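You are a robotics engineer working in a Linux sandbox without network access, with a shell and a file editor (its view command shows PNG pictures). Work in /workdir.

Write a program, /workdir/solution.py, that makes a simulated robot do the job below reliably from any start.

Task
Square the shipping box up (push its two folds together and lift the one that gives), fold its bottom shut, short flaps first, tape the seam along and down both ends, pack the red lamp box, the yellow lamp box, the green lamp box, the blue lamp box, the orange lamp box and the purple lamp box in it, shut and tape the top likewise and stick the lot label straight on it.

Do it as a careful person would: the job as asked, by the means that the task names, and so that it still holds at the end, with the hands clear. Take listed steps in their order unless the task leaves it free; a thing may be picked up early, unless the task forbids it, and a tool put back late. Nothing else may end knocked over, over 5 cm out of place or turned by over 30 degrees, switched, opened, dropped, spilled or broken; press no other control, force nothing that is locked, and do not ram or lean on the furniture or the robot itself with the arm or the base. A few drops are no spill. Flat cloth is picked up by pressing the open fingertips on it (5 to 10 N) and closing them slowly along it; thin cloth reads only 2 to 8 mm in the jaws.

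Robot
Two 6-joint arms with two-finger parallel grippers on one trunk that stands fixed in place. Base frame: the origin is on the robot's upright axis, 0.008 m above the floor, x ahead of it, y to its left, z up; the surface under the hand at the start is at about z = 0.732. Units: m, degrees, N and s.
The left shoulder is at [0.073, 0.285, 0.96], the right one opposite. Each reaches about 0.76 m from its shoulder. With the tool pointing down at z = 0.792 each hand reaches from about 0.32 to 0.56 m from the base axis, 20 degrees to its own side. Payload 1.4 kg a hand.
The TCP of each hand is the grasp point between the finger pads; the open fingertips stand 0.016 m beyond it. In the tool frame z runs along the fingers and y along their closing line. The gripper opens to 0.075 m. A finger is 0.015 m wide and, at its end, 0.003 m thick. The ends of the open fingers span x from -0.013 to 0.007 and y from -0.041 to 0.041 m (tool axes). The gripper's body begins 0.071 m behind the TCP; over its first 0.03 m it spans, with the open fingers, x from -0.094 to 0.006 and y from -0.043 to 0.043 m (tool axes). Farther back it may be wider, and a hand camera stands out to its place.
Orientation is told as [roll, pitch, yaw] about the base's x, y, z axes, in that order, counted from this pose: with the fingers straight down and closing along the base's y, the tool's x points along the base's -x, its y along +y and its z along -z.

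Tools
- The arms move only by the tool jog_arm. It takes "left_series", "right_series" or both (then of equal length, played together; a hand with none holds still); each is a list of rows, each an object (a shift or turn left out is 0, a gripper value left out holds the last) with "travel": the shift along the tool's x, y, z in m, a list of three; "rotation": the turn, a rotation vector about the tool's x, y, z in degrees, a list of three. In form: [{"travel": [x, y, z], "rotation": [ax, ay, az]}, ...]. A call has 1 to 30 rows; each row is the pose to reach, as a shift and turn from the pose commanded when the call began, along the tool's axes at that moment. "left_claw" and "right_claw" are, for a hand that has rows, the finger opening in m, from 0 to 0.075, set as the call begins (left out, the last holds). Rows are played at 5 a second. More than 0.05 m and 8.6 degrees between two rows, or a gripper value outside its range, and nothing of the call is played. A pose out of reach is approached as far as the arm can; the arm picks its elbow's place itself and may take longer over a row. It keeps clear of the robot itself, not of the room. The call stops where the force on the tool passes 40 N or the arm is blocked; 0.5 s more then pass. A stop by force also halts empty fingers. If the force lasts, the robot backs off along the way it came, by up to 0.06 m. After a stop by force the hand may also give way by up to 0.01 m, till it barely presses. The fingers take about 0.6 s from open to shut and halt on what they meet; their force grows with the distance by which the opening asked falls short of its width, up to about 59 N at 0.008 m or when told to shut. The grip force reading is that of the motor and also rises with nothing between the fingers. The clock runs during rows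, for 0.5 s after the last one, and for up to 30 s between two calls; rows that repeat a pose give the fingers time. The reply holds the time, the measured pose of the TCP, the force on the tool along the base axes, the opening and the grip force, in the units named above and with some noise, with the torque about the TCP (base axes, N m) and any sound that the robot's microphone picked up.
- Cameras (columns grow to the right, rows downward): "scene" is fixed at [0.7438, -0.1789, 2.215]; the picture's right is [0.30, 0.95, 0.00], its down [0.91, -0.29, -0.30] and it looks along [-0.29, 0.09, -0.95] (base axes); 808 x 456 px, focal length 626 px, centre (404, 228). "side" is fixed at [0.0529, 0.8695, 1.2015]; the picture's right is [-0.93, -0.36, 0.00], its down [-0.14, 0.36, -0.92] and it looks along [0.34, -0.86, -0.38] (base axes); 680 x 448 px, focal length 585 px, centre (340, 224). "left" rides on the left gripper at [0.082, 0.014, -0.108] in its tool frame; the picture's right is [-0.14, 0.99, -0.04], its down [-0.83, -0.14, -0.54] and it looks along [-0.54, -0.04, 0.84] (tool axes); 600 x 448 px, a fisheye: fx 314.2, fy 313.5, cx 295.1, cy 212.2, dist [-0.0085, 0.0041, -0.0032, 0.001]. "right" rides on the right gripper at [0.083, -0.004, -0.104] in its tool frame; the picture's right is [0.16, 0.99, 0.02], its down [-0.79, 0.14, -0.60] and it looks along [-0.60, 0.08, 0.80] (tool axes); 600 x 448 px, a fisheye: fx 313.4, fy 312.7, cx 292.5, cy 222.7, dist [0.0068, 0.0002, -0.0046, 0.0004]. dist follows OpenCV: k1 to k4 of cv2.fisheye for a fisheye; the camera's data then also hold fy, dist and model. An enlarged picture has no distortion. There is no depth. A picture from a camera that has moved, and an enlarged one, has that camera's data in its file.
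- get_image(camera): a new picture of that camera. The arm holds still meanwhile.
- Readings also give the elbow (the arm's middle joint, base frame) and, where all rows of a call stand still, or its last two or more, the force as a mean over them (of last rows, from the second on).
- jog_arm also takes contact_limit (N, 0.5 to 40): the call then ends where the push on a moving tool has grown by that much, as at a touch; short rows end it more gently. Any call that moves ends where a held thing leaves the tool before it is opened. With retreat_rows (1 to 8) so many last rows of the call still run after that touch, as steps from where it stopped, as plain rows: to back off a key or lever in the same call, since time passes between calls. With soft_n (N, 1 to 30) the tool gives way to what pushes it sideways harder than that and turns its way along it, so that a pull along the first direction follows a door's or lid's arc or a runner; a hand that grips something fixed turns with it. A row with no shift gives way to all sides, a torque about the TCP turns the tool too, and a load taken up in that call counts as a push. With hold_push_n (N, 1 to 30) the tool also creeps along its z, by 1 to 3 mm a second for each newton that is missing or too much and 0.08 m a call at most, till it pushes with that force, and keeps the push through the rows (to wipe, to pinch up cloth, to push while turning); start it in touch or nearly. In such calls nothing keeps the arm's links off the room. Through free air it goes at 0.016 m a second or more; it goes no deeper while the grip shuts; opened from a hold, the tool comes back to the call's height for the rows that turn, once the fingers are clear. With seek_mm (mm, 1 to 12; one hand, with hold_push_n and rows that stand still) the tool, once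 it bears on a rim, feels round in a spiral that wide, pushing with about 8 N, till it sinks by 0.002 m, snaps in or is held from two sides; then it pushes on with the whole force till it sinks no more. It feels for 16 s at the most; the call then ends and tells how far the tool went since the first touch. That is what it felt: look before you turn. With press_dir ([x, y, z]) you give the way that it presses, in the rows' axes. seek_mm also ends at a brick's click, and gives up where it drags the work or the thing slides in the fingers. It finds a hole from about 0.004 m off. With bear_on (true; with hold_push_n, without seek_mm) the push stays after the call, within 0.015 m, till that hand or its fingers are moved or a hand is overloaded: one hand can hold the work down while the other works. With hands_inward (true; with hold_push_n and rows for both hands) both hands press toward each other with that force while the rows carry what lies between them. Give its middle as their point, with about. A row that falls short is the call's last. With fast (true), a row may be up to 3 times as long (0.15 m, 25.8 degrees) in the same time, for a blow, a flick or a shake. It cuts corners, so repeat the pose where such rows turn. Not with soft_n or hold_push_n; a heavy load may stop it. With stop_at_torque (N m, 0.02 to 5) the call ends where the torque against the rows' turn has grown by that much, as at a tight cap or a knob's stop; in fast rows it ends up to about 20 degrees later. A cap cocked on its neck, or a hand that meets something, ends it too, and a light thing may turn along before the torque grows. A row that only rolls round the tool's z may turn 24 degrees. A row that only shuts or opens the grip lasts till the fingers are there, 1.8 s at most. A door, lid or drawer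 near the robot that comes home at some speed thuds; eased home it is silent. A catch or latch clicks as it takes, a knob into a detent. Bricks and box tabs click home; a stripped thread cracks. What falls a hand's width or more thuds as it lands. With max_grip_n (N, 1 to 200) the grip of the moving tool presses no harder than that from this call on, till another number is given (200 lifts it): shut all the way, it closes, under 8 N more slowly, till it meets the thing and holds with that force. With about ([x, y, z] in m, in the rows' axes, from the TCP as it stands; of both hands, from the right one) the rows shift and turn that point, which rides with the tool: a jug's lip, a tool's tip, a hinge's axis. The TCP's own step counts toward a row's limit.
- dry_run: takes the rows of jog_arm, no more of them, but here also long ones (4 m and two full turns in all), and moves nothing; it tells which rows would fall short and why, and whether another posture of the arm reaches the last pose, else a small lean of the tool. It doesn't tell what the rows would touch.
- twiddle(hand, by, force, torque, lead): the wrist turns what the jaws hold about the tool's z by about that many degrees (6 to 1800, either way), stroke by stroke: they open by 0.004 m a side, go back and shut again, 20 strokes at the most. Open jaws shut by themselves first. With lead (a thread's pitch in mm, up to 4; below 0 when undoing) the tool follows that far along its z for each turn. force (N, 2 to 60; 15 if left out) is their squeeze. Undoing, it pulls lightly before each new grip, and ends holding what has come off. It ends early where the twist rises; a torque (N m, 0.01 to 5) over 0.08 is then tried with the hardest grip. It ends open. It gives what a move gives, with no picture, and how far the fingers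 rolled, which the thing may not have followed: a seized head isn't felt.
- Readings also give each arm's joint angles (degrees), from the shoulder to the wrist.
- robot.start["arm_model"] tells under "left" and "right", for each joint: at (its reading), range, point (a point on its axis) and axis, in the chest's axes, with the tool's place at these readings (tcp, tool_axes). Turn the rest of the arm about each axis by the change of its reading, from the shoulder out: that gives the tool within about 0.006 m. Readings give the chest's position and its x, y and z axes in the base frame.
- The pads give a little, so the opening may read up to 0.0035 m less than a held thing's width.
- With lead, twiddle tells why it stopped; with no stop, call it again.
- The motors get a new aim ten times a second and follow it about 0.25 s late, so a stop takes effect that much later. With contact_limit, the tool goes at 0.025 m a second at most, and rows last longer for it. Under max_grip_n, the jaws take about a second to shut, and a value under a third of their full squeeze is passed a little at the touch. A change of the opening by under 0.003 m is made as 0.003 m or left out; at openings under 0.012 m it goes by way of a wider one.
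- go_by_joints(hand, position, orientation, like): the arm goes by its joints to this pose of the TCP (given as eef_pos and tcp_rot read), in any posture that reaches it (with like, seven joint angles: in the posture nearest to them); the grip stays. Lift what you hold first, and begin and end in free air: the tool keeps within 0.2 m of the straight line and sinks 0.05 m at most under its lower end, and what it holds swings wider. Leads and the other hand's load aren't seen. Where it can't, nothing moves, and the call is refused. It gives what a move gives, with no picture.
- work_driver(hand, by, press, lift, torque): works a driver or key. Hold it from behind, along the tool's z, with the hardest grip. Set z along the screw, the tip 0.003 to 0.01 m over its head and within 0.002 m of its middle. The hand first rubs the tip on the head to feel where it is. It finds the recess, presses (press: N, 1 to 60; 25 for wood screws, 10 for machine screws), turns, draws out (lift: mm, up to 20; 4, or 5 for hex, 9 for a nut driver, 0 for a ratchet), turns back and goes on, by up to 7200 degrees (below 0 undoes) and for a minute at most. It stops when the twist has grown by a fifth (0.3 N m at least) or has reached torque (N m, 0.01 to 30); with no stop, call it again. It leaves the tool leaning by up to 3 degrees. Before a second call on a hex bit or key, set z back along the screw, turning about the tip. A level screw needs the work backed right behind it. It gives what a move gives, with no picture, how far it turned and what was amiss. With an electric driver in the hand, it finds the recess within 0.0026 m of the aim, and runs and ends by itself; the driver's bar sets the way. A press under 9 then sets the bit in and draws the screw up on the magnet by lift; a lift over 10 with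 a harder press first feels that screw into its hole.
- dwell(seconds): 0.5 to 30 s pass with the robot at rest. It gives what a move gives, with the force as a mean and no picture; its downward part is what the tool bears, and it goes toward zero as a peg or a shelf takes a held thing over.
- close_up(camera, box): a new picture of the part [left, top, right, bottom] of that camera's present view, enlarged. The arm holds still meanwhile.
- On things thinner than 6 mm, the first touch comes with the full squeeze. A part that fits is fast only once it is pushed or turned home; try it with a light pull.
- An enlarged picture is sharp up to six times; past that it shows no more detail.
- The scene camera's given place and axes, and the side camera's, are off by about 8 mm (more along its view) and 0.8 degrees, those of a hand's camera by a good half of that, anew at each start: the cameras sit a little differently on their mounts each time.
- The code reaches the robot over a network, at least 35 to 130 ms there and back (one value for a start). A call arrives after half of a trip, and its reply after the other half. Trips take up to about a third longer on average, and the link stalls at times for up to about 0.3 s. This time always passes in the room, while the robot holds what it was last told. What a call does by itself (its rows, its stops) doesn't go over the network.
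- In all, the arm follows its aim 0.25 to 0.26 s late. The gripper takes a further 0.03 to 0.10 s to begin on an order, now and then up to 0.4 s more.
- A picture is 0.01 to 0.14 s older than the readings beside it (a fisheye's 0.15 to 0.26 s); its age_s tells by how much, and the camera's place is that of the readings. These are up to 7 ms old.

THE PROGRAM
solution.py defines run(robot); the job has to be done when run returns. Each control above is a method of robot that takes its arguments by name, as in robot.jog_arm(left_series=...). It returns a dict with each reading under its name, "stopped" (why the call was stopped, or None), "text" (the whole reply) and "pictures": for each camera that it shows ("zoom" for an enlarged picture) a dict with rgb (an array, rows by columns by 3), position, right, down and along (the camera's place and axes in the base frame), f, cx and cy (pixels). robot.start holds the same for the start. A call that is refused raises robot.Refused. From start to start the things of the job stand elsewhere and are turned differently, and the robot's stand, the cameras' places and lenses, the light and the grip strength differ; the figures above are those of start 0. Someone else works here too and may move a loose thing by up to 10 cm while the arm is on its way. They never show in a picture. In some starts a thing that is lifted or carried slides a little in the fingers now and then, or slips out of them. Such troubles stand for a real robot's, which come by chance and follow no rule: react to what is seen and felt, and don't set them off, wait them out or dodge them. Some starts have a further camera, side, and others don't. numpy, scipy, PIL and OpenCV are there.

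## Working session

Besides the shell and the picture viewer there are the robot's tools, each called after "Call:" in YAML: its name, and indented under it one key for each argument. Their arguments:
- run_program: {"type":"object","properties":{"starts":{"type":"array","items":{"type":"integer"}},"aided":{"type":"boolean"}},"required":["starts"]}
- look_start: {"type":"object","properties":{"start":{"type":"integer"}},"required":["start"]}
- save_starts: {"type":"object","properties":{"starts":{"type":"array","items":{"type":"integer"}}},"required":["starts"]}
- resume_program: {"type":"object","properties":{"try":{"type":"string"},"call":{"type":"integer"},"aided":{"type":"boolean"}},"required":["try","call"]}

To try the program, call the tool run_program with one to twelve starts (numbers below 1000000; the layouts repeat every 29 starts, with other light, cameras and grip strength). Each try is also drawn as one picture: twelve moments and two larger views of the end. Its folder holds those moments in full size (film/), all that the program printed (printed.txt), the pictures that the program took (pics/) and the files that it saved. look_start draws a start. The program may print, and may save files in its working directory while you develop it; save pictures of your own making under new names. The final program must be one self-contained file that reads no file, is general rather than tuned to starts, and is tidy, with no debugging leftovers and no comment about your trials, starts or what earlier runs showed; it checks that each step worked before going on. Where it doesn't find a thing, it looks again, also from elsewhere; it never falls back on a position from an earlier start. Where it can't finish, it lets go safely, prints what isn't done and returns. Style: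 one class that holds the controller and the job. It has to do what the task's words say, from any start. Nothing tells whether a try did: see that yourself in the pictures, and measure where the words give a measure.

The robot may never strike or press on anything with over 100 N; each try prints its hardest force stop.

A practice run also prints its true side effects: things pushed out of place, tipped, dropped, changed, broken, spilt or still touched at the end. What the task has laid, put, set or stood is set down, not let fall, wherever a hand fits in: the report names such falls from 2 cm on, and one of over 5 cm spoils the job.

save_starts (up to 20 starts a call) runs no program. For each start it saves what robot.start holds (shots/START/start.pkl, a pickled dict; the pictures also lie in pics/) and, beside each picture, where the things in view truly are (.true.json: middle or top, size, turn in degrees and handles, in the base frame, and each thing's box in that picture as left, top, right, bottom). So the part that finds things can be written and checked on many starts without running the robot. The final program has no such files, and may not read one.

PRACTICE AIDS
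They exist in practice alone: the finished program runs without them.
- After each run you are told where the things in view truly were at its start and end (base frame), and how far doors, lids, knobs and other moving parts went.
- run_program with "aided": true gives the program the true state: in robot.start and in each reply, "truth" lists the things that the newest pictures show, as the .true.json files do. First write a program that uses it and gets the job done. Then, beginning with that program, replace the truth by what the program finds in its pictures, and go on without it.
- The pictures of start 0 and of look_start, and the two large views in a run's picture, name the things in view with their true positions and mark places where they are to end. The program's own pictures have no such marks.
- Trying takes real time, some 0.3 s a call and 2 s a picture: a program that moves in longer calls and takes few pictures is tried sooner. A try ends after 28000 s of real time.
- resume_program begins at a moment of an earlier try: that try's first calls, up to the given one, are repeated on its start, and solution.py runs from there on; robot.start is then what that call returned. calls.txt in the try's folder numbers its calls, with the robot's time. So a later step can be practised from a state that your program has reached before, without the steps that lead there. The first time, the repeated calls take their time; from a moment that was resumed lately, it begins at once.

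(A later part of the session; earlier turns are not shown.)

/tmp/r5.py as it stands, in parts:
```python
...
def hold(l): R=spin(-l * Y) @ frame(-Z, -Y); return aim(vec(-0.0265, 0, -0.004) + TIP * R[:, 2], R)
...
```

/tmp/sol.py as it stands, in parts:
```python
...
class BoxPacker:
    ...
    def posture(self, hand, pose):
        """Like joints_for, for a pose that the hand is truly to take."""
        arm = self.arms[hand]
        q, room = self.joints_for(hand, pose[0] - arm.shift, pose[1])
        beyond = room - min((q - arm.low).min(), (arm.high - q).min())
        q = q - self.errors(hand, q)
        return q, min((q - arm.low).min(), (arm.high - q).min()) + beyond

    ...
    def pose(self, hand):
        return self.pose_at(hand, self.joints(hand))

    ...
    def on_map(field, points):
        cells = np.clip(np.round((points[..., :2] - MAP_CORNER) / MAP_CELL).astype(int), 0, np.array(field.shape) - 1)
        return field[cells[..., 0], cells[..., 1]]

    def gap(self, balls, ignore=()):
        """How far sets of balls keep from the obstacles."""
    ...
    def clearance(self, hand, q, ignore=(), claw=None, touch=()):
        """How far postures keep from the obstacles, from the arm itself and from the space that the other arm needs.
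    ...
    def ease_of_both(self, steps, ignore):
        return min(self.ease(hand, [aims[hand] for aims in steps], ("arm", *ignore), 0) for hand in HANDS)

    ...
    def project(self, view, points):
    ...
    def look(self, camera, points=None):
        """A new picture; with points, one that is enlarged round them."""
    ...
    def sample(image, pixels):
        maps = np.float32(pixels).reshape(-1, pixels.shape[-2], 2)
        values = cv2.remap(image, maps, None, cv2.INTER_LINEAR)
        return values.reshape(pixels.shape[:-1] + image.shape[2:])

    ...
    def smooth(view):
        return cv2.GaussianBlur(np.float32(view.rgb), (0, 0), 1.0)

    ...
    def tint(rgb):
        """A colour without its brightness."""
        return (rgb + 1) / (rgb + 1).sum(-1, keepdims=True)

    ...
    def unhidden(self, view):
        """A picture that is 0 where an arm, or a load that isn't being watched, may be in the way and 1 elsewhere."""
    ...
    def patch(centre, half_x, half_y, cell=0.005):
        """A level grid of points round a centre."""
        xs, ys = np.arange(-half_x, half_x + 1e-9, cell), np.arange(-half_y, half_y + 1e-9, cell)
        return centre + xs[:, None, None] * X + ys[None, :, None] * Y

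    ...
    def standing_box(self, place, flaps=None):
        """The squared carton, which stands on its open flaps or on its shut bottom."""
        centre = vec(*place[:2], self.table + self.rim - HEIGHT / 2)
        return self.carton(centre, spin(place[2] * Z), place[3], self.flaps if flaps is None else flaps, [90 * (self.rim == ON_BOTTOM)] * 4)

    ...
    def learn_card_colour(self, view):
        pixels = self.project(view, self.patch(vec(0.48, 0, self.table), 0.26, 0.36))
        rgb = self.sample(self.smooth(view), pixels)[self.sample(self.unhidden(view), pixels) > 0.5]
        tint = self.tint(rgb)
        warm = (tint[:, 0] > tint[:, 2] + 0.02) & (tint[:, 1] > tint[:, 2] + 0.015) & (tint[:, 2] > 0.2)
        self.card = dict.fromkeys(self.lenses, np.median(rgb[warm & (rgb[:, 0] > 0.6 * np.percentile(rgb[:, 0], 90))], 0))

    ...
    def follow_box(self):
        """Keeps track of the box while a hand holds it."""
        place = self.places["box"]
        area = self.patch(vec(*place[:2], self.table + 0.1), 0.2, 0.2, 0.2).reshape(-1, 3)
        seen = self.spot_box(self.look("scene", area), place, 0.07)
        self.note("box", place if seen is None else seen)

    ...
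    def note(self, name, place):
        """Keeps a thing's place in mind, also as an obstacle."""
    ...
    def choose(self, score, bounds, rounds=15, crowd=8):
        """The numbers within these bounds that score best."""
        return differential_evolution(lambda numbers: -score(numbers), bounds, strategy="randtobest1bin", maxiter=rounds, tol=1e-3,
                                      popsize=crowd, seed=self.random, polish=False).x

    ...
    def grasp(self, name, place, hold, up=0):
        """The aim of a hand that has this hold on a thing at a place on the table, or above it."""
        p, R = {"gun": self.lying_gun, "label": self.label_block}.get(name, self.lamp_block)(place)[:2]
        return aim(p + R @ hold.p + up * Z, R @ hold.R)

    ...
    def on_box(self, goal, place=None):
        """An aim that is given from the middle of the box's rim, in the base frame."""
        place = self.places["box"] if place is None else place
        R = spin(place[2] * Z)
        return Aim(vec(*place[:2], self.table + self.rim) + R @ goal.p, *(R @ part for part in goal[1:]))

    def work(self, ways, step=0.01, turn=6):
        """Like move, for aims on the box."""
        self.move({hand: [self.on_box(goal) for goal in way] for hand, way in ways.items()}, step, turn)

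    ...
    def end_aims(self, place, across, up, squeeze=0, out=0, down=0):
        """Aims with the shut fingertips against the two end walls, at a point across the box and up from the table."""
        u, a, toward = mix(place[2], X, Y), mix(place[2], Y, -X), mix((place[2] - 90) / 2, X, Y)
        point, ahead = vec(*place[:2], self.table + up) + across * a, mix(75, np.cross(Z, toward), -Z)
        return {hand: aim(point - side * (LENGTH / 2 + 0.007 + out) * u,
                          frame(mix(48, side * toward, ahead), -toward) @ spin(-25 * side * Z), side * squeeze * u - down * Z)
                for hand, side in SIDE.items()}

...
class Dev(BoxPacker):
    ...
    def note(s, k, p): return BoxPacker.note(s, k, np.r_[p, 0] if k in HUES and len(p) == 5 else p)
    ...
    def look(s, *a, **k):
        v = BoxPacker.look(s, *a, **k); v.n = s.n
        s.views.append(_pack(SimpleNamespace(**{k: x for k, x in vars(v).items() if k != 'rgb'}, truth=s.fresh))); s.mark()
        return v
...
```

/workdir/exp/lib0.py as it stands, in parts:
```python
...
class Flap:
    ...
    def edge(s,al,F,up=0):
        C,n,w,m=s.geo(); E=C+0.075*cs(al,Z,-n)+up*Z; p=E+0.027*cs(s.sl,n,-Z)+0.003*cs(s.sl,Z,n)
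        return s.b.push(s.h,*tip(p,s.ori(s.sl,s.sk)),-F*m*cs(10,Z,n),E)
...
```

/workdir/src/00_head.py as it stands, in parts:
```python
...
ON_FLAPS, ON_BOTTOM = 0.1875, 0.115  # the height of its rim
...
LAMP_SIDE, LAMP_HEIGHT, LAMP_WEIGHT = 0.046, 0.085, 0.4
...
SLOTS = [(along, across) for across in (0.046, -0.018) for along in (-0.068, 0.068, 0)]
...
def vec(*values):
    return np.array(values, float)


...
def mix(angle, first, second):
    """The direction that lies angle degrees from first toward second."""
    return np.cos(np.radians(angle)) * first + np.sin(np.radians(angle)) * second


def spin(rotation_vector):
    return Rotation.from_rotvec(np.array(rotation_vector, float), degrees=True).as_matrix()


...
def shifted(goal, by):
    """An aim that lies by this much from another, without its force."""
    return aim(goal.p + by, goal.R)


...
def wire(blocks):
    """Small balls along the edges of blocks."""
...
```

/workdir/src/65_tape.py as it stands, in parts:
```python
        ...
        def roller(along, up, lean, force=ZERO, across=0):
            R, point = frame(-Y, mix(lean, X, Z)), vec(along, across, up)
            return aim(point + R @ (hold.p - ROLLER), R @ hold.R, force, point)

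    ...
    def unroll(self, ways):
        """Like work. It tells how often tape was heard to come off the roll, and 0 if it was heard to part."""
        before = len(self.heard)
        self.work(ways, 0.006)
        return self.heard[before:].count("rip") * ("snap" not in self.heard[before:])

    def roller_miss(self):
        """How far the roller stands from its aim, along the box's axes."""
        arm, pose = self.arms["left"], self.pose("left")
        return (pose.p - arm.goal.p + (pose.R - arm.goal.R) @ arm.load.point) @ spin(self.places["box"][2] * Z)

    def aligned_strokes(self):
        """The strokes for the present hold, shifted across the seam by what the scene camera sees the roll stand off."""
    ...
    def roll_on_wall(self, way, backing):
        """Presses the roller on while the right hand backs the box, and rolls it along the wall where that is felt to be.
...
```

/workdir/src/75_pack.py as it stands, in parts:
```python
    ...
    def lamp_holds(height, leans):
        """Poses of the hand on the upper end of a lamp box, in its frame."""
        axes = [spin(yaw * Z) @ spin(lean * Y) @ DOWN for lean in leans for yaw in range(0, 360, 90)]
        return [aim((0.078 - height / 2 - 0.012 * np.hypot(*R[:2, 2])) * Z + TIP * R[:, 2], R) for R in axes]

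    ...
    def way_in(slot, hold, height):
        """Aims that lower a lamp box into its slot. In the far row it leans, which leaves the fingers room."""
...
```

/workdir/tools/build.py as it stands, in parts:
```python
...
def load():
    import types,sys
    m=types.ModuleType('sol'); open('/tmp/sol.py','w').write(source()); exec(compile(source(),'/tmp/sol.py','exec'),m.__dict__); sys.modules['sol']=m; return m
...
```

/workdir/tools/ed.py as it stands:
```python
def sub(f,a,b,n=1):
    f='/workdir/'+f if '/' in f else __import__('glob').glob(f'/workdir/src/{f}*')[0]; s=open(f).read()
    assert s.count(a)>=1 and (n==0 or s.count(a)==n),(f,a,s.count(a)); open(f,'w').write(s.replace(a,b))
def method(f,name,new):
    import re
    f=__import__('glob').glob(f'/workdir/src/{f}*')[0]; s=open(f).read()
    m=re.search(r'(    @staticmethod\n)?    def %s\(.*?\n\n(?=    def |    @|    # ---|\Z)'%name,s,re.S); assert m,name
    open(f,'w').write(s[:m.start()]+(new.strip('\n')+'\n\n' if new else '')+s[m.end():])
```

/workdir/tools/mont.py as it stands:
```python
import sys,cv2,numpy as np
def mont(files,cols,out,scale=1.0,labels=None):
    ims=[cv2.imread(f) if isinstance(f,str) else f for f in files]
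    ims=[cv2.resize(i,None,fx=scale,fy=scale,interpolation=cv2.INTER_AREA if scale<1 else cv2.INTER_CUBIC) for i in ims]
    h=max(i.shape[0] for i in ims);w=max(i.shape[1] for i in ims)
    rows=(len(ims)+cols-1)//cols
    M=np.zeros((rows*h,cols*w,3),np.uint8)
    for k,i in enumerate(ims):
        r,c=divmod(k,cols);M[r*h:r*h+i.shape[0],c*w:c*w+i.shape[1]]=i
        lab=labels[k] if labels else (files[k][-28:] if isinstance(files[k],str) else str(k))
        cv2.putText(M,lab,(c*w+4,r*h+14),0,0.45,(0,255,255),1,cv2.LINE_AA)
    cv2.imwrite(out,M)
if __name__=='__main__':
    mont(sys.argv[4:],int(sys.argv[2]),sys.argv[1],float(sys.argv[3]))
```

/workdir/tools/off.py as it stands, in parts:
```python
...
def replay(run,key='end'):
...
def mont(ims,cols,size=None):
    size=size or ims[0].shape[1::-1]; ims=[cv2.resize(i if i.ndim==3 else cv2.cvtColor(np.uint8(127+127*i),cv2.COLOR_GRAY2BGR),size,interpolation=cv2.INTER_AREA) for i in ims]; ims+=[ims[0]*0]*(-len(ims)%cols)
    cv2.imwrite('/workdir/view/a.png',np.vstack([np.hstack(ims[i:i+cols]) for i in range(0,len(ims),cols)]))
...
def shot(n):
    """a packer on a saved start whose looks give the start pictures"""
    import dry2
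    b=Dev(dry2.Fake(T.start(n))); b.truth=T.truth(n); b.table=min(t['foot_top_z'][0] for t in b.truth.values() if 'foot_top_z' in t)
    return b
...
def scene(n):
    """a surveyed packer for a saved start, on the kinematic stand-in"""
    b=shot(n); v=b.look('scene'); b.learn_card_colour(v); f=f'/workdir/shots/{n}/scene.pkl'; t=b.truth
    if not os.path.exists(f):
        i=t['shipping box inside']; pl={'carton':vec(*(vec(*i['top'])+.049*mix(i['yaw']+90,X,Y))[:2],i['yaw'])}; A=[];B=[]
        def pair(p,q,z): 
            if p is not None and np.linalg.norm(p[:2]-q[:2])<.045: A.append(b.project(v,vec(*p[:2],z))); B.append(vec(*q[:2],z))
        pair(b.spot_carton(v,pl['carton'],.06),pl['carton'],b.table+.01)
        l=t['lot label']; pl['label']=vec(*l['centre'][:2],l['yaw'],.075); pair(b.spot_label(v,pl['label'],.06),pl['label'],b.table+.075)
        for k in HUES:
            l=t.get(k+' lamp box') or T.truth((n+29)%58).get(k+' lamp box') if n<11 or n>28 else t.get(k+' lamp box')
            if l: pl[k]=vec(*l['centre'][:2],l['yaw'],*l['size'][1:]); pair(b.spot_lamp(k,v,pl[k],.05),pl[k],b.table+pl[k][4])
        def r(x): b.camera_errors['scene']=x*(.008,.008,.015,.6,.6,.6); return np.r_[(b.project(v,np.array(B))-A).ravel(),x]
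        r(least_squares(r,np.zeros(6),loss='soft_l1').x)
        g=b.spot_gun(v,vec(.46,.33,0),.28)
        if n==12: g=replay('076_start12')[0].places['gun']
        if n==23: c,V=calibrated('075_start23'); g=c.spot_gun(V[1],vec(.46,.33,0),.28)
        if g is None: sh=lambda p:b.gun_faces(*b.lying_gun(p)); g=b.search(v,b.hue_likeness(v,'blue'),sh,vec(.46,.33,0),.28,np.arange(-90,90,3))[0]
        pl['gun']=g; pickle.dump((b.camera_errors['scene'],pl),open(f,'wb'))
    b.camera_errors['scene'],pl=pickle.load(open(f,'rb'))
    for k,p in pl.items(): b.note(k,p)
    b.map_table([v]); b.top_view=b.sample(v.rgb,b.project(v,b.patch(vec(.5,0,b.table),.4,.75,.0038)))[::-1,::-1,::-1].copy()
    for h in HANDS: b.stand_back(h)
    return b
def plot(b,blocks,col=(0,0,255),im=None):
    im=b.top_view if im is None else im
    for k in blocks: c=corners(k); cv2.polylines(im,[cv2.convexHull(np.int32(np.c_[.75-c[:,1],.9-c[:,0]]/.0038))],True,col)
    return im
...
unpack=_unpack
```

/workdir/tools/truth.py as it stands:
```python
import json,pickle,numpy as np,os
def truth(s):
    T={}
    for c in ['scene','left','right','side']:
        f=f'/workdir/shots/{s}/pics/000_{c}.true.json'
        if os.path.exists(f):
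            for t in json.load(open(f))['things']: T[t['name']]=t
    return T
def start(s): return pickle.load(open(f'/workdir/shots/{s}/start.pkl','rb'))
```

```bash
cd /workdir; sed -n '/s15/,/ABORT/p' runs/116_start22/out.txt | cut -c1-200; echo; sed -n '/s6/,/ABORT/p' runs/116_start23/out.txt | cut -c1-200; cat src/38_calib.py; grep -c AGAIN runs/116*/out.txt | tr '\n' ' '; grep -h AGAIN runs/116*/out.txt | sed 's/.*AGAIN//' | sort | uniq -c
```

```text
== [433] t=869.1 s15
   done: fold its top shut cpu 3
   box [  0.463   0.062 -67.788  91.774  89.894  90.     90.     89.92 ] 0.99
   taping ease 0.48813276196204924 -0.8660254037844387
   box [  0.463   0.062 -67.659  91.682  89.915  90.     90.     89.843] 1.0
[446] reach (travel) -79.0 left [-59.  52.  14. 109.  61.  99.]
   seat [ 0.0004 -0.     -0.0001 -0.026  -0.5553  0.0858] 0.71
   roll [ 1.4  3.  -0.1] 0.51
   press [-7.  2. -2.] [  4.  -4. -10.] 15
 -46 -50 -53 -46 -36R -26 -16R -6 9[467] !! heard: snap
   box [  0.463   0.061 -67.826  92.239  90.     90.     90.     89.896] 0.99
   AGAIN: the tape doesn't stick on the right end
   seat [ 0.0006 -0.0001 -0.0001 -0.0157 -0.5736 -0.0889] 0.71
   roll [ 1.9  3.5 -0.1] 0.52
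   press [-7.  2.  1.] [  3.  -4. -10.] 20
 -44 -50 -55 -49 -37R -26 -18R 1R 9[488] !! heard: snap
   box [  0.463   0.061 -67.782  92.229  89.944  90.     90.     89.923] 0.99
   AGAIN: the tape doesn't stick on the right end
   seat [ 0.0009 -0.0001 -0.0002 -0.0428 -0.7282 -0.1571] 0.71
   roll [ 1.7  3.3 -0.1] 0.51
   press [-7.  1.  0.] [  4.  -4. -10.] 24
 -44 -49 -55 -47 -37R -26 -16R -3R 9[509] !! heard: snap
   box [  0.463   0.062 -67.864  92.315  89.972  90.     90.     89.849] 1.03
   AGAIN: the tape doesn't stick on the right end
ABORT Traceback (most recent call last):

== [241] t=509.8 s6
   done: tape its bottom cpu 5
   box [  0.43    0.052 -72.985  87.328  89.93   90.     89.581  89.734] 0.95
   apart 0.2280986443185642
  [248] lifted T: [0.47, 0.067, 0.943] -72.0 166 in [0.499, 0.076, 0.857] th [87.4] fb=90 ft=0 lb=89 lt=0 rb=89 rt=0
  [250] back T: [0.43, 0.054, 0.91] -74.0 131 in [0.406, 0.049, 0.822] th [87.4] fb=90 ft=0 lb=89 lt=0 rb=89 rt=0
  [252] set T: [0.493, 0.073, 0.807] -71.0 90 in [0.42, 0.048, 0.757] th [87.4] fb=90 ft=0 lb=89 lt=0 rb=89 rt=0
[257] reach (travel) -51.7 right [-10.  56.  14. 113.  48.  -4.]
   box [  0.436  -0.127 -76.672  92.348   0.179   0.29    0.47    2.634] 0.85

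== [258] t=549.5 s7
   done: turn it over cpu 4
[260] reach (travel) -69.1 right [  24.   53.   14.   69.  116. -116.]
[266] reach (travel) -37.5 right [  23.   74.   26.   41.  118. -154.]
[267] reach -37.5 right [  23.   79.   36.   27.  118. -154.]
[270] reach -37.5 right [  23.   74.   26.   41.  118. -154.]
[271] reach (travel) -37.5 right [  23.   74.   26.   41.  118. -154.]
[277] reach (travel) -37.4 right [  23.   75.   25.   42.  118. -154.]
[278] reach -37.4 right [  23.   74.   29.   38.  118. -154.]
[281] reach -37.4 right [  23.   77.   35.   29.  118. -154.]
[282] reach (travel) -37.4 right [  23.   75.   25.   42.  118. -154.]
[285] reach (travel) -46.6 right [ 19.  76.  14.  46. 104.   9.]
[288] reach (travel) -44.4 right [ 19.  76.  14.  47. 104.   9.]
[289] reach -42.6 right [ 19.  77.  14.  45. 104.   9.]
[291] reach -40.2 right [ 19.  80.  14.  43. 104.   9.]
[293] reach (travel) -30.5 right [ 19.  67.  14.  41. 103.   7.]
[307] reach (travel) -57.4 right [-16.  49.  14. 118.  92.  45.]
   box [  0.437  -0.126 -77.161  93.302  -0.      0.232   1.406   1.04 ] 0.86
   miss 0.000889773981343267

== [314] t=653.2 s8
   done: pack the red lamp box cpu 8
[335] reach (travel) -9.3 right [-28. -14. 116.  96.  52.  35.]
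[345] reach (travel) -34.3 right [-11.  23.  33. 121.  56. -89.]
[349] reach (travel) -17.4 right [-11.  12.  60. 104.  56. -89.]
ABORT Traceback (most recent call last):
    # ------------------------------------------------------------------ calibration

    def viewpoints(self, hand, points, count, farthest=0.42, facing=Z):
        """Postures, as unlike each other as can be, from which a hand's camera sees points that face this way."""
        arm = self.arms[hand]
        q = self.random.uniform(np.maximum(arm.low + 5, (-75, -45, 0, -70, 30, -110)),
                                np.minimum(arm.high - 5, (75, 80, 160, 90, 150, 110)), (60000, 6))
        eyes, axes = self.camera_pose(hand, q)
        sight = points.mean(0) - eyes
        seen = (points - eyes[:, None]) @ axes
        across, down = np.moveaxis(np.degrees(np.arctan2(seen[..., :2], seen[..., 2:])), -1, 0)
        good = ((np.abs(across) < 50) & (down > -40) & (down < 36)).all(1) & (unit(sight) @ facing < -0.6)
        q, distance = q[good], np.linalg.norm(sight[good], axis=1)
        good = (self.clearance(hand, q) > 0.035) & self.faces_outward(hand, q)
        q, distance = q[good], distance[good]
        if len(q) < count:
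            return q
        q = q[distance <= max(farthest, np.percentile(distance, 40))]
        chosen = [q[np.abs(q - self.joints(hand)).max(1).argmin()]]
        while len(chosen) < count:
            apart = np.linalg.norm((q[:, None] - chosen) * (1, 0.7, 0.7, 1, 1, 0.5), axis=2)
            chosen.append(q[apart.min(1).argmax()])
        return sorted(chosen, key=lambda posture: posture[5])

    def card_likeness(self, view, points):
        """Where a view shows card, whose colour in this camera is read off at the points."""
        pixels = self.project(view, points)
        rgb = self.sample(self.smooth(view), pixels)[self.sample(self.unhidden(view), pixels) > 0.5]
        rgb = rgb[(np.linalg.norm(self.tint(rgb) - self.tint(self.card[view.camera]), axis=1) < 0.07) & (rgb[:, 0] > 60)]
        if len(rgb) > 20:
            self.card[view.camera] = np.median(rgb, 0)
        return self.likeness(view, self.card[view.camera], 0.028, 0.4)

    def adjust(self, views, place):
        """Finds the joints' zero errors, the cameras' errors and the table's height from views of the flat carton."""
        def shape(numbers):
            self.table, self.camera_errors["scene"] = numbers[3], numbers[4:10]
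            for hand, part in zip(HANDS, numbers[10:].reshape(2, 15)):
                arm, upright = self.arms[hand], vec(0, 25, 90, 65, 90, 0)
                arm.offsets, self.camera_errors[hand] = part[:6], part[9:]
                arm.shift = part[6:9] - np.diff(self.chain(hand, upright + [0 * arm.offsets, arm.offsets])[2], axis=0)[0]
            return self.flat_faces(numbers[:3])

        middle = self.patch(vec(*place[:2], self.table) + WIDTH / 2 * mix(place[2], X, Y), 0.08, 0.1)
        likenesses = [self.card_likeness(view, middle) for view in views]
        spreads = np.r_[0.05, 0.05, 5, 0.02, 0.008, 0.008, 0.015, [0.6] * 3,
                        [0.4, 0.12, 0.12, 3, 3, 3, 0.002, 0.002, 0.002, 0.004, 0.004, 0.008, 0.4, 0.4, 0.4] * 2]
        numbers, met = self.fit(views, likenesses, shape, np.r_[place, self.table, np.zeros(36)], spreads, (40, 24, 12, 6, 4))
        return numbers[:3], met

    def calibrate(self):
        """Brings both arms and their cameras into line with the scene camera."""
        guess, reach = vec(0.47, 0.06, -90), 0.25
        for _ in range(3):
            place = self.locate("carton", "left", guess, reach)
            u = mix(place[2], X, Y)
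            sheet = Block(vec(*place[:2], self.table) + WIDTH / 2 * u, frame(Z, np.cross(Z, u)), vec(0.16, 0.11, 0))
            around = corners(sheet._replace(half=1.45 * sheet.half))
            views = [self.look("scene", around)]
            for hand in HANDS:
                for q in self.viewpoints(hand, corners(sheet), 8):
                    self.travel(hand, self.pose_at(hand, q))
                    views.append(self.look(hand))
                self.stand_back(hand)
            place, met = self.adjust(views, place)
            guess, reach = self.locate("carton", "left", place, 0.12), 0.12
            if met > 0.6 and np.linalg.norm((guess - place) * (1, 1, 0.003)) < 0.005:
                return
        raise RuntimeError("the cameras don't agree on where the carton lies")

    def feel_table(self, hand):
        """Sets the fingertips on a bare spot of the table, and so finds their true height."""
        spots = self.patch(vec(0.42, 0.2 * SIDE[hand], self.table), 0.14, 0.34, 0.02).reshape(-1, 3)
        spots = spots[self.on_map(self.inland, spots) > 0.025]
        touch = max((aim(spot, spin((heading(spot - self.arms[hand].base) + roll) * Z) @ DOWN)
                     for spot in spots for roll in (-80, 0, 80)),
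                    key=lambda goal: self.ease(hand, [goal], (), 0) - abs(goal.p[1]))
        self.travel(hand, shifted(touch, 0.04 * Z), 0)
        self.move({hand: [shifted(touch, -0.015 * Z)]}, 0.008)
        error = self.pose(hand).p[2] - self.table
        self.move({hand: [shifted(touch, 0.06 * Z)]})
        if abs(error) > 0.011:
            raise RuntimeError("the table isn't felt where it is seen")
        self.arms[hand].shift = self.arms[hand].shift - error * Z
        self.stand_back(hand)

runs/116_start18/out.txt:1 runs/116_start19/out.txt:0 runs/116_start20/out.txt:1 runs/116_start21/out.txt:0 runs/116_start22/out.txt:3 runs/116_start23/out.txt:0 runs/116_start24/out.txt:0 runs/116_start25/out.txt:0 runs/116_start26/out.txt:1 runs/116_start27/out.txt:0 runs/116_start28/out.txt:0       1 : the carton doesn't open
      5 : the tape doesn't stick on the right end
```

```bash
cd /workdir && ./py tools/mont.py view/a.png 3 0.55 $(ls runs/116_start25/pics/*.png | grep -v 000_ | head -4) $(ls runs/116_start23/film/*.png | tail -2)
```

```text
(no output)
```

View /workdir/view/a.png

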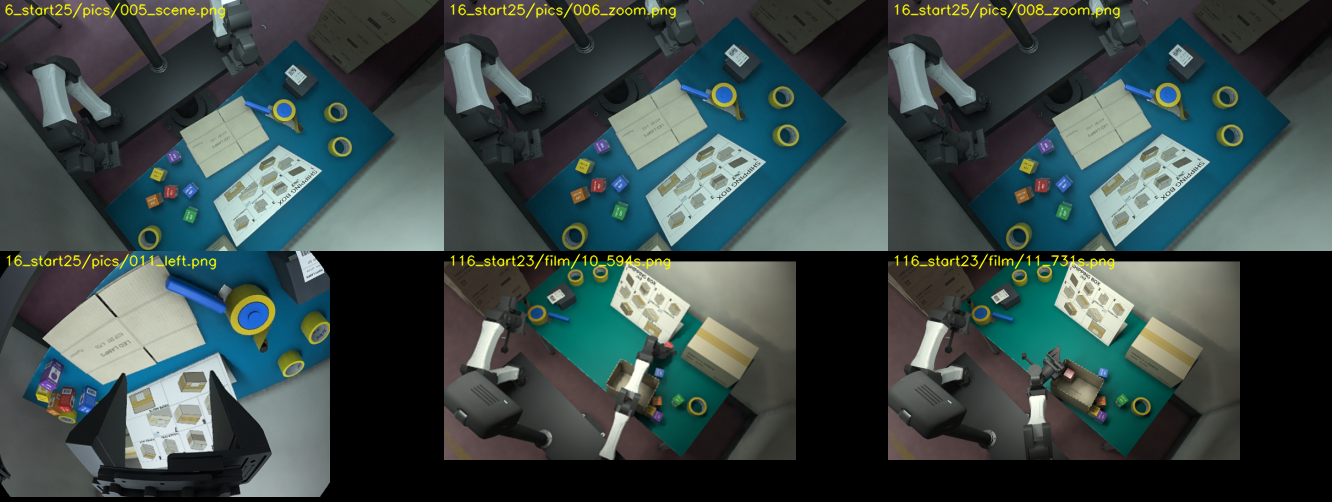

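```bash
cd /workdir && for r in runs/116_*; do grep -A1 '^   press' $r/out.txt | grep -v '^--' | cut -c1-130 | sed 's/   box.*//' | paste - - | awk 'NR%1==0' | sed "s/^/${r: -2}/" | grep -v ' -2[0-9] -[12][0-9]R* -1[0-9]R* -2'; done; cat > /tmp/c24.py <<'EOF'
from off import *
b,V=replay('116_start25'); v=V[0]; print(b.card['scene'],b.tint(b.card['scene']))
px=b.project(v,b.patch(vec(.41,.06,.75),.08,.1)); c=np.median(b.sample(b.smooth(v),px).reshape(-1,3),0); print(c,b.tint(c))
for n in range(40):
    s=shot(n); v=s.look('scene'); i=s.truth['shipping box inside']; p=vec(*i['top'])+.049*mix(i['yaw']+90,X,Y)+.075*mix(i['yaw'],X,Y); p[2]=s.table
    c=np.median(s.sample(s.smooth(v),s.project(v,s.patch(p,.07,.07))).reshape(-1,3),0); s.learn_card_colour(v); t=s.tint(c)
    print(n,c.round(),(t[0]-t[2]).round(3),(t[1]-t[2]).round(3),'err',np.linalg.norm(s.tint(s.card['scene'])-t).round(3),end=' | ' if n%2==0 else '\n')
EOF
./py /tmp/c24.py 2>/dev/null
```

```text
18   press [-8. -3. -3.] [ 6. -1. -7.] 1	 -47 -49 -51 -49 -39R -30 -19R -11 11R 7RRRRR
18   press [-0.  2.  0.] [-1. -5. -2.] 10	 -26 -22 -16 -30 -38R -46 -55 -64[246] !! heard: snap
18   press [-7. -2. -0.] [ 6. -1. -9.] 12	 -45 -50 -52 -48 -35R -26 -17R -4 11[443] !! heard: snap
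18   press [-7. -2.  1.] [  5.  -1. -10.] 16	 -45 -51 -52 -46 -37R -29 -17R -7 11R 6RRRRRR
19   press [-2.  3.  4.] [ 8. -1. -7.] 2	 -41 -43 -46 -45 -38R -28 -18R -8 12R 8RRRRRR
19   press [-2.  7.  3.] [ 6. -4. -8.] 18	 -42 -47 -52 -44 -35R -28 -15R -3 11R 7RRRRR
20   press [-1.  1.  4.] [ 4. -3. -7.] 1	 -41 -47R -48 -46 -36R -25 -15R 4R[235] reach -7.3 left [ 54.  48.  19.  63. 161.  56.]
20   press [ 7.  1. 10.] [-2. -3. -0.] 14	 -17 -14 -9 -24R -34 -44R -52 -60[262] !! heard: snap
20   press [-1.  3.  1.] [ 3. -4. -8.] 17	 -42 -47R -55 -47 -34R -23R -15 1R 8R 4RRRRR
20   press [ 5. -0.  5.] [-2. -5. -1.] 29	 -22R -20 -14 -22R -33 -43R -52[501] !! heard: snap, rip
21   press [-3.  3.  4.] [ 6. -2. -8.] 1	 -41 -43 -44 -43 -36R -24 -17R -6 10R 7RRRRRR
21   press [-3.  4.  3.] [  6.  -2. -10.] 16	 -40 -47R -53 -47 -39R -25 -15R 1R 11R 7RRRRR
22   press [-8.  0.  0.] [ 6. -1. -8.] 1	 -43 -44 -47 -46 -36R -27 -17R -7[200] reach -13.4 left [ 50.  47.  14.  81. 148.  61.]
22   press [-7.  2. -2.] [  4.  -4. -10.] 15	 -46 -50 -53 -46 -36R -26 -16R -6 9[467] !! heard: snap
22   press [-7.  2.  1.] [  3.  -4. -10.] 20	 -44 -50 -55 -49 -37R -26 -18R 1R 9[488] !! heard: snap
22   press [-7.  1.  0.] [  4.  -4. -10.] 24	 -44 -49 -55 -47 -37R -26 -16R -3R 9[509] !! heard: snap
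23   press [-3.  1.  1.] [ 7. -2. -5.] 1	 -43 -48 -49 -48 -37R -27 -17R -7[199] reach -9.7 left [ 52.  45.  17.  73. 146.  49.]
23   press [2. 3. 7.] [-2. -4. -1.] 11	 -19 -17 -13R -22 -32 -41R -50 -59[226] !! heard: snap
24   press [-2.  0.  2.] [ 6. -2. -9.] 1	 -42 -42 -45 -45 -38R -27 -19R -6 12R 10RRRRR
24   press [ 5.  2. 10.] [-0. -5. -3.] 11	 -17 -15 -9R -23 -32 -41R -50 -58[226] !! heard: snap
24   press [-1.  5.  3.] [  6.  -5. -11.] 14	 -40 -48R -56 -50 -35R -25 -19R 3R 10R 6RRRRR
26   press [-5. -2.  1.] [  6.  -2. -10.] 1	 -43 -48 -51 -48 -39R -29 -19R -7[194] reach -9.6 left [ 50.  46.  17.  75. 151.  53.]
26   press [-4. -1. -0.] [  7.  -7. -11.] 15	 -43 -49 -57 -49 -38R -27 -17R -3 11[434] !! heard: snap
26   press [-3. -1. -1.] [  7.  -6. -11.] 19	 -46 -47 -54 -47 -37R -30 -18R -6 11R 5RRRRRR
26   press [1. 3. 4.] [-3. -5. -4.] 30	 -23R -19 -16 -24R -33 -42 -51R[474] !! heard: snap, rip
27   press [-5.  2.  3.] [  6.  -2. -11.] 1	 -42 -46R -47 -45 -38R -27 -19R -7 9R 5RRRRRR
27   press [-6.  4.  1.] [  5.  -7. -13.] 15	 -42 -48R -52 -49 -38R -27 -15R -2R 8R 4RRRRR
28   press [-6. -1.  1.] [ 5. -4. -8.] 1	 -43 -45 -47 -46 -36R -27 -18R -8 10R 5RRRRRR
28   press [-6.  1.  2.] [  4.  -5. -10.] 17	 -43 -48 -54 -49 -38R -26 -16R -6 11R 3RRRRR
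[139.2784 143.1749 109.9498] [0.3548 0.3646 0.2806]
[163.9552 177.8792 156.3981] [0.3291 0.3569 0.314 ]
0 [144. 139. 108.] 0.092 0.078 err 0.004 | 1 [167. 155. 125.] 0.095 0.068 err 0.002
2 [143. 141. 130.] 0.032 0.026 err 0.003 | 3 [157. 141. 127.] 0.069 0.034 err 0.003
4 [173. 167. 145.] 0.058 0.046 err 0.002 | 5 [168. 169. 146.] 0.046 0.048 err 0.0
6 [159. 164. 144.] 0.031 0.042 err 0.001 | 7 [152. 144. 121.] 0.073 0.054 err 0.004
8 [144. 128. 117.] 0.07 0.029 err 0.003 | 9 [186. 185. 148.] 0.073 0.072 err 0.002
10 [151. 157. 132.] 0.044 0.057 err 0.006 | 11 [170. 163. 136.] 0.07 0.056 err 0.0
12 [145. 145. 117.] 0.068 0.067 err 0.002 | 13 [150. 152. 128.] 0.051 0.055 err 0.004
14 [156. 154. 130.] 0.058 0.055 err 0.001 | 15 [182. 173. 133.] 0.1 0.082 err 0.002
16 [122. 123. 116.] 0.017 0.02 err 0.039 | 17 [147. 142. 122.] 0.059 0.048 err 0.004
18 [156. 141. 119.] 0.088 0.053 err 0.002 | 19 [138. 136. 125.] 0.031 0.026 err 0.004
20 [157. 143. 131.] 0.06 0.026 err 0.003 | 21 [146. 144. 124.] 0.052 0.049 err 0.002
22 [170. 171. 152.] 0.037 0.038 err 0.002 | 23 [183. 183. 154.] 0.056 0.056 err 0.001
24 [174. 165. 138.] 0.076 0.056 err 0.004 | 25 [124. 134. 116.] 0.021 0.048 err 0.009
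26 [164. 153. 136.] 0.061 0.038 err 0.002 | 27 [149. 148. 122.] 0.063 0.062 err 0.004
28 [151. 144. 125.] 0.061 0.045 err 0.001 | 29 [166. 145. 124.] 0.096 0.049 err 0.006
30 [190. 172. 141.] 0.096 0.06 err 0.002 | 31 [139. 145. 117.] 0.055 0.07 err 0.001
32 [170. 168. 143.] 0.055 0.051 err 0.003 | 33 [138. 133. 111.] 0.069 0.058 err 0.005
34 [233. 224. 198.] 0.054 0.04 err 0.002 | 35 [177. 169. 144.] 0.068 0.051 err 0.001
36 [160. 160. 126.] 0.075 0.075 err 0.003 | 37 [151. 144. 112.] 0.095 0.079 err 0.011
38 [159. 134. 116.] 0.105 0.044 err 0.003 | 39 [204. 202. 165.] 0.069 0.064 err 0.003
```

```bash
cd /workdir && cat > /tmp/c25.py <<'EOF'
from off import *
for run in sys.argv[1:]:
  for d in sorted(glob.glob(f'/workdir/runs/{run}*')):
    L=pickle.load(open(d+'/log.pkl','rb')); S=L['states']; V={v.n:v for v in unpack(L['views'])}; out=[]; prev=None; T=None
    for n in sorted(k for k in S if isinstance(k,int) and k>S.get('s5',9999)):
        if n in V and 'shipping box' in V[n].truth:
            t=V[n].truth['shipping box']; T=t
        b=Dev(SimpleNamespace(start={}),pickle.loads(zlib.decompress(S[n]))); a=b.arms['left']
        if n in V and V[n].camera=='scene': seen=b.places['box'].copy()
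        if a.load and a.load.name=='gun' and abs(a.goal.force[2]+10)<.01 and abs(prev.arms['left'].goal.force[2]+10)>.01:
            p=b.pose('left'); R=spin(seen[2]*Z); o=vec(*seen[:2],b.table+b.rim)
            x=(p.p+p.R@a.load.point-o)@R; g=R.T@p.R@a.load.hold.R.T
            out.append('%s %s lean%.0f %s'%('T' if b.rim<.15 else 'B',(x*1000).round(),np.degrees(np.arcsin(g[2,1])),''.join(h[0].upper() for h in b.heard[len(prev.heard):])))
        prev=b
    print(d[-11:],' | '.join(out))
EOF
./py /tmp/c25.py 110 112 116 2>/dev/null
```

```text
/110_start1 B [80.  1. 10.] lean9 R
110_start10 B [78. -0. 11.] lean9 R
110_start11 
110_start12 B [81.  4. 11.] lean10 R
/110_start3 B [84.  0. 13.] lean10 R
/110_start4 B [84.  3. 15.] lean10 R
/110_start5 
/110_start8 B [89. -3. 14.] lean11 R
/112_start0 B [84.  7. 15.] lean10 R | T [86. -9. 19.] lean11 R
112_start11 B [81.  3. 11.] lean10 R | T [ 80. -10.  12.] lean9 R
112_start13 
112_start14 B [82.  1. 10.] lean9 R | T [79.  0. 10.] lean9 R
112_start15 B [87.  3. 12.] lean10 R | T [85. -2. 16.] lean11 R
112_start16 
112_start17 B [85. -6. 12.] lean10 R
/112_start2 B [86.  1. 13.] lean10 R
/112_start7 B [82. 11. 11.] lean10 R
/112_start9 B [81.  7. 11.] lean10 R | T [83. -2. 17.] lean11 R
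116_start18 B [84. -0. 11.] lean10 R | T [85. -2. 11.] lean10  | T [85. -2. 11.] lean11 R
116_start19 B [85.  5. 12.] lean10 R | T [84. -2. 11.] lean10 R
116_start20 B [84. -7.  7.] lean9 R | T [84. -6.  8.] lean9 R
116_start21 B [85.  2. 10.] lean10 R | T [81. -3. 11.] lean9 R
116_start22 B [81.  9. 12.] lean10 R | T [ 81. -11.   9.] lean10  | T [81. -9.  9.] lean10  | T [ 80. -10.   9.] lean9 
116_start23 B [86.  4. 13.] lean10 R
116_start24 B [84.  1. 12.] lean10 R | T [84.  1. 10.] lean10 R
116_start25 
116_start26 B [84. 12. 11.] lean10 R | T [85.  0. 11.] lean10  | T [84.  1. 11.] lean10 R
116_start27 B [81.  0.  9.] lean9 R | T [78. -9.  8.] lean9 R
116_start28 B [83.  3. 10.] lean10 R | T [81. -4. 11.] lean9 R
```

```bash
cd /workdir && cat > /tmp/e1.py <<'EOF'
import sys; sys.path[:0]=['/workdir/tools']
from ed import sub, method
method('40','learn_card_colour','''
    def learn_card_colour(self, view):
        """The flat carton is the main thing of weak colour in the middle of the table."""
        pixels = self.project(view, self.patch(vec(0.46, 0.02, self.table), 0.08, 0.16))
        rgb = self.sample(self.smooth(view), pixels)[self.sample(self.unhidden(view), pixels) > 0.5]
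        self.card = dict.fromkeys(self.lenses, np.median(rgb[rgb.min(1) > 0.55 * rgb.max(1)], 0))
''')
sub('65','''roller(0.118, 0.027, 16), roller(0.088, 0.025, 11), roller(0.086, 0.013, 10)],
            press=[roller(0.086, 0.013, 10, -10 * Z)] * 2,''','''roller(0.118, 0.027, 16)],
            press=[roller(0.09, 0.025, 11), roller(0.087, 0.013, 10)]
            + [roller(along, 0.013, 10, -10 * Z) for along in (0.087, 0.087, 0.097, 0.097, 0.083)],''')
sub('65','strokes.press[0], strokes.down','strokes.press[2], strokes.down')
method('65','tape_right_end','''
    def tape_right_end(self):
        """Starts the tape on the right wall and rolls it over the edge. It tells whether the tape stuck all the way."""
        strokes, aside = self.aligned_strokes(), 0
        self.work({"left": strokes.start})
        if self.roll_on_wall(strokes.up, strokes.back_top):
            self.work({"left": strokes.onto}, 0.006)
            for _ in range(3):
                stuck = self.unroll({"left": [goal._replace(p=goal.p - aside * Y) for goal in strokes.press]})
                _, aside, above = self.roller_miss()
                if stuck and above > -0.012:
                    return strokes
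            self.work({"left": strokes.press[1::-1]})
        self.work({"left": [shifted(strokes.across[1], 0.04 * Z), strokes.across[2]]}, 0.015)
        self.follow_box()
        return None
''')
method('75','packing_place','''
    def packing_place(self):
        """Where the right hand reaches all the slots, with room round the lamp boxes."""
        def score(numbers):
            place = vec(*numbers, 90)
            way = [np.c_[walls[:, :3] @ spin(yaw * Z).T + (x, y, 0), walls[:, 3]]
                   for x, y, yaw, _ in np.linspace(self.places["box"], place, 7)[1:]]
            free = min(1, self.gap(way[-1], ("box", "table")) / 0.07, self.on_map(self.inland, place) / 0.02 - 4.5,
                       self.gap(np.vstack(way), ("box", "table", "spot")) / 0.003 - 4)
            room = min(self.room("right", self.on_box(goal, place)) for goal in aims)
            sliding = self.ease_of_both([self.end_aims(place, 0.015, 0.09, out=out) for out in (0, 0.035)], ["box"])
            return 2 * free + min(1, room / 8) + sliding - np.abs(place - self.places["box"]) @ (1, 1, 0.002, 0)

        hold, walls = self.lamp_holds(LAMP_HEIGHT, [0])[0], wire(self.standing_box(vec(0, 0, 0, 90))[::3])
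        aims = [goal for slot in SLOTS for goal in self.way_in(slot, hold, LAMP_HEIGHT)[:3]]
        return vec(*self.choose(score, [(0.37, 0.5), (-0.14, 0.08), (-75, -42)], 10, 8), 90)
''')
EOF
./py /tmp/e1.py; ./py /tmp/c24.py 2>/dev/null | grep -o 'err [0-9.]*' | sort | tail -3; cat > /tmp/c26.py <<'EOF'
from off import *
b,V=replay('116_start23',252); b.rim=ON_BOTTOM; b.flaps=(0,0,0,0); pl=b.packing_place(); print(pl)
b,V=replay('116_start23','s7'); b.note('box',pl); v=[v for v in V if v.camera=='scene' and v.n<90 and v.focal[0]<700][-1]
b.top_view=b.sample(v.rgb,b.project(v,b.patch(vec(.5,0,b.table),.4,.75,.0038)))[::-1,::-1,::-1].copy()
g=b.patch(vec(.5,0,b.table),.4,.75,.0038)
for (f,h),c in zip(b.clutter,((255,0,255),(0,255,255))):
    m=np.uint8(b.on_map(f,g)[::-1,::-1]<.001); cv2.drawContours(b.top_view,cv2.findContours(m,cv2.RETR_LIST,1)[0],-1,c)
for k,o in b.obstacles.items():
    if k not in('table','room','robot'): plot(b,o)
mont([b.top_view],1,(1000,533))
name='red'; place=b.places[name]
for h in b.lamp_holds(place[4],(30,-30,45,-45,55,-55)):
    A=[b.grasp(name,place,h,u) for u in (0,.08)]; Q=np.array([b.posture('right',a)[0] for a in A]); r=min(b.room('right',a) for a in A)
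    if r>-40: print(A[0].R[:,2].round(2),A[0].R[:,0].round(2),round(r),Q[0].round(),b.clearance('right',Q,(name,),.062,('table',)).round(3))
EOF
./py /tmp/c26.py 2>/dev/null
```

```text
err 0.007
err 0.009
err 0.039
[  0.3995   0.0482 -50.3049  90.    ]
[ 0.68 -0.19 -0.71] [ 0.68 -0.19  0.71] -38 [  23.   78.   36.   27.  118. -154.] [0.003 0.036]
[ 0.79 -0.23 -0.57] [-0.55  0.16 -0.82] -23 [ 21.  86.  14.  31. 121.  19.] [0.033 0.051]
```

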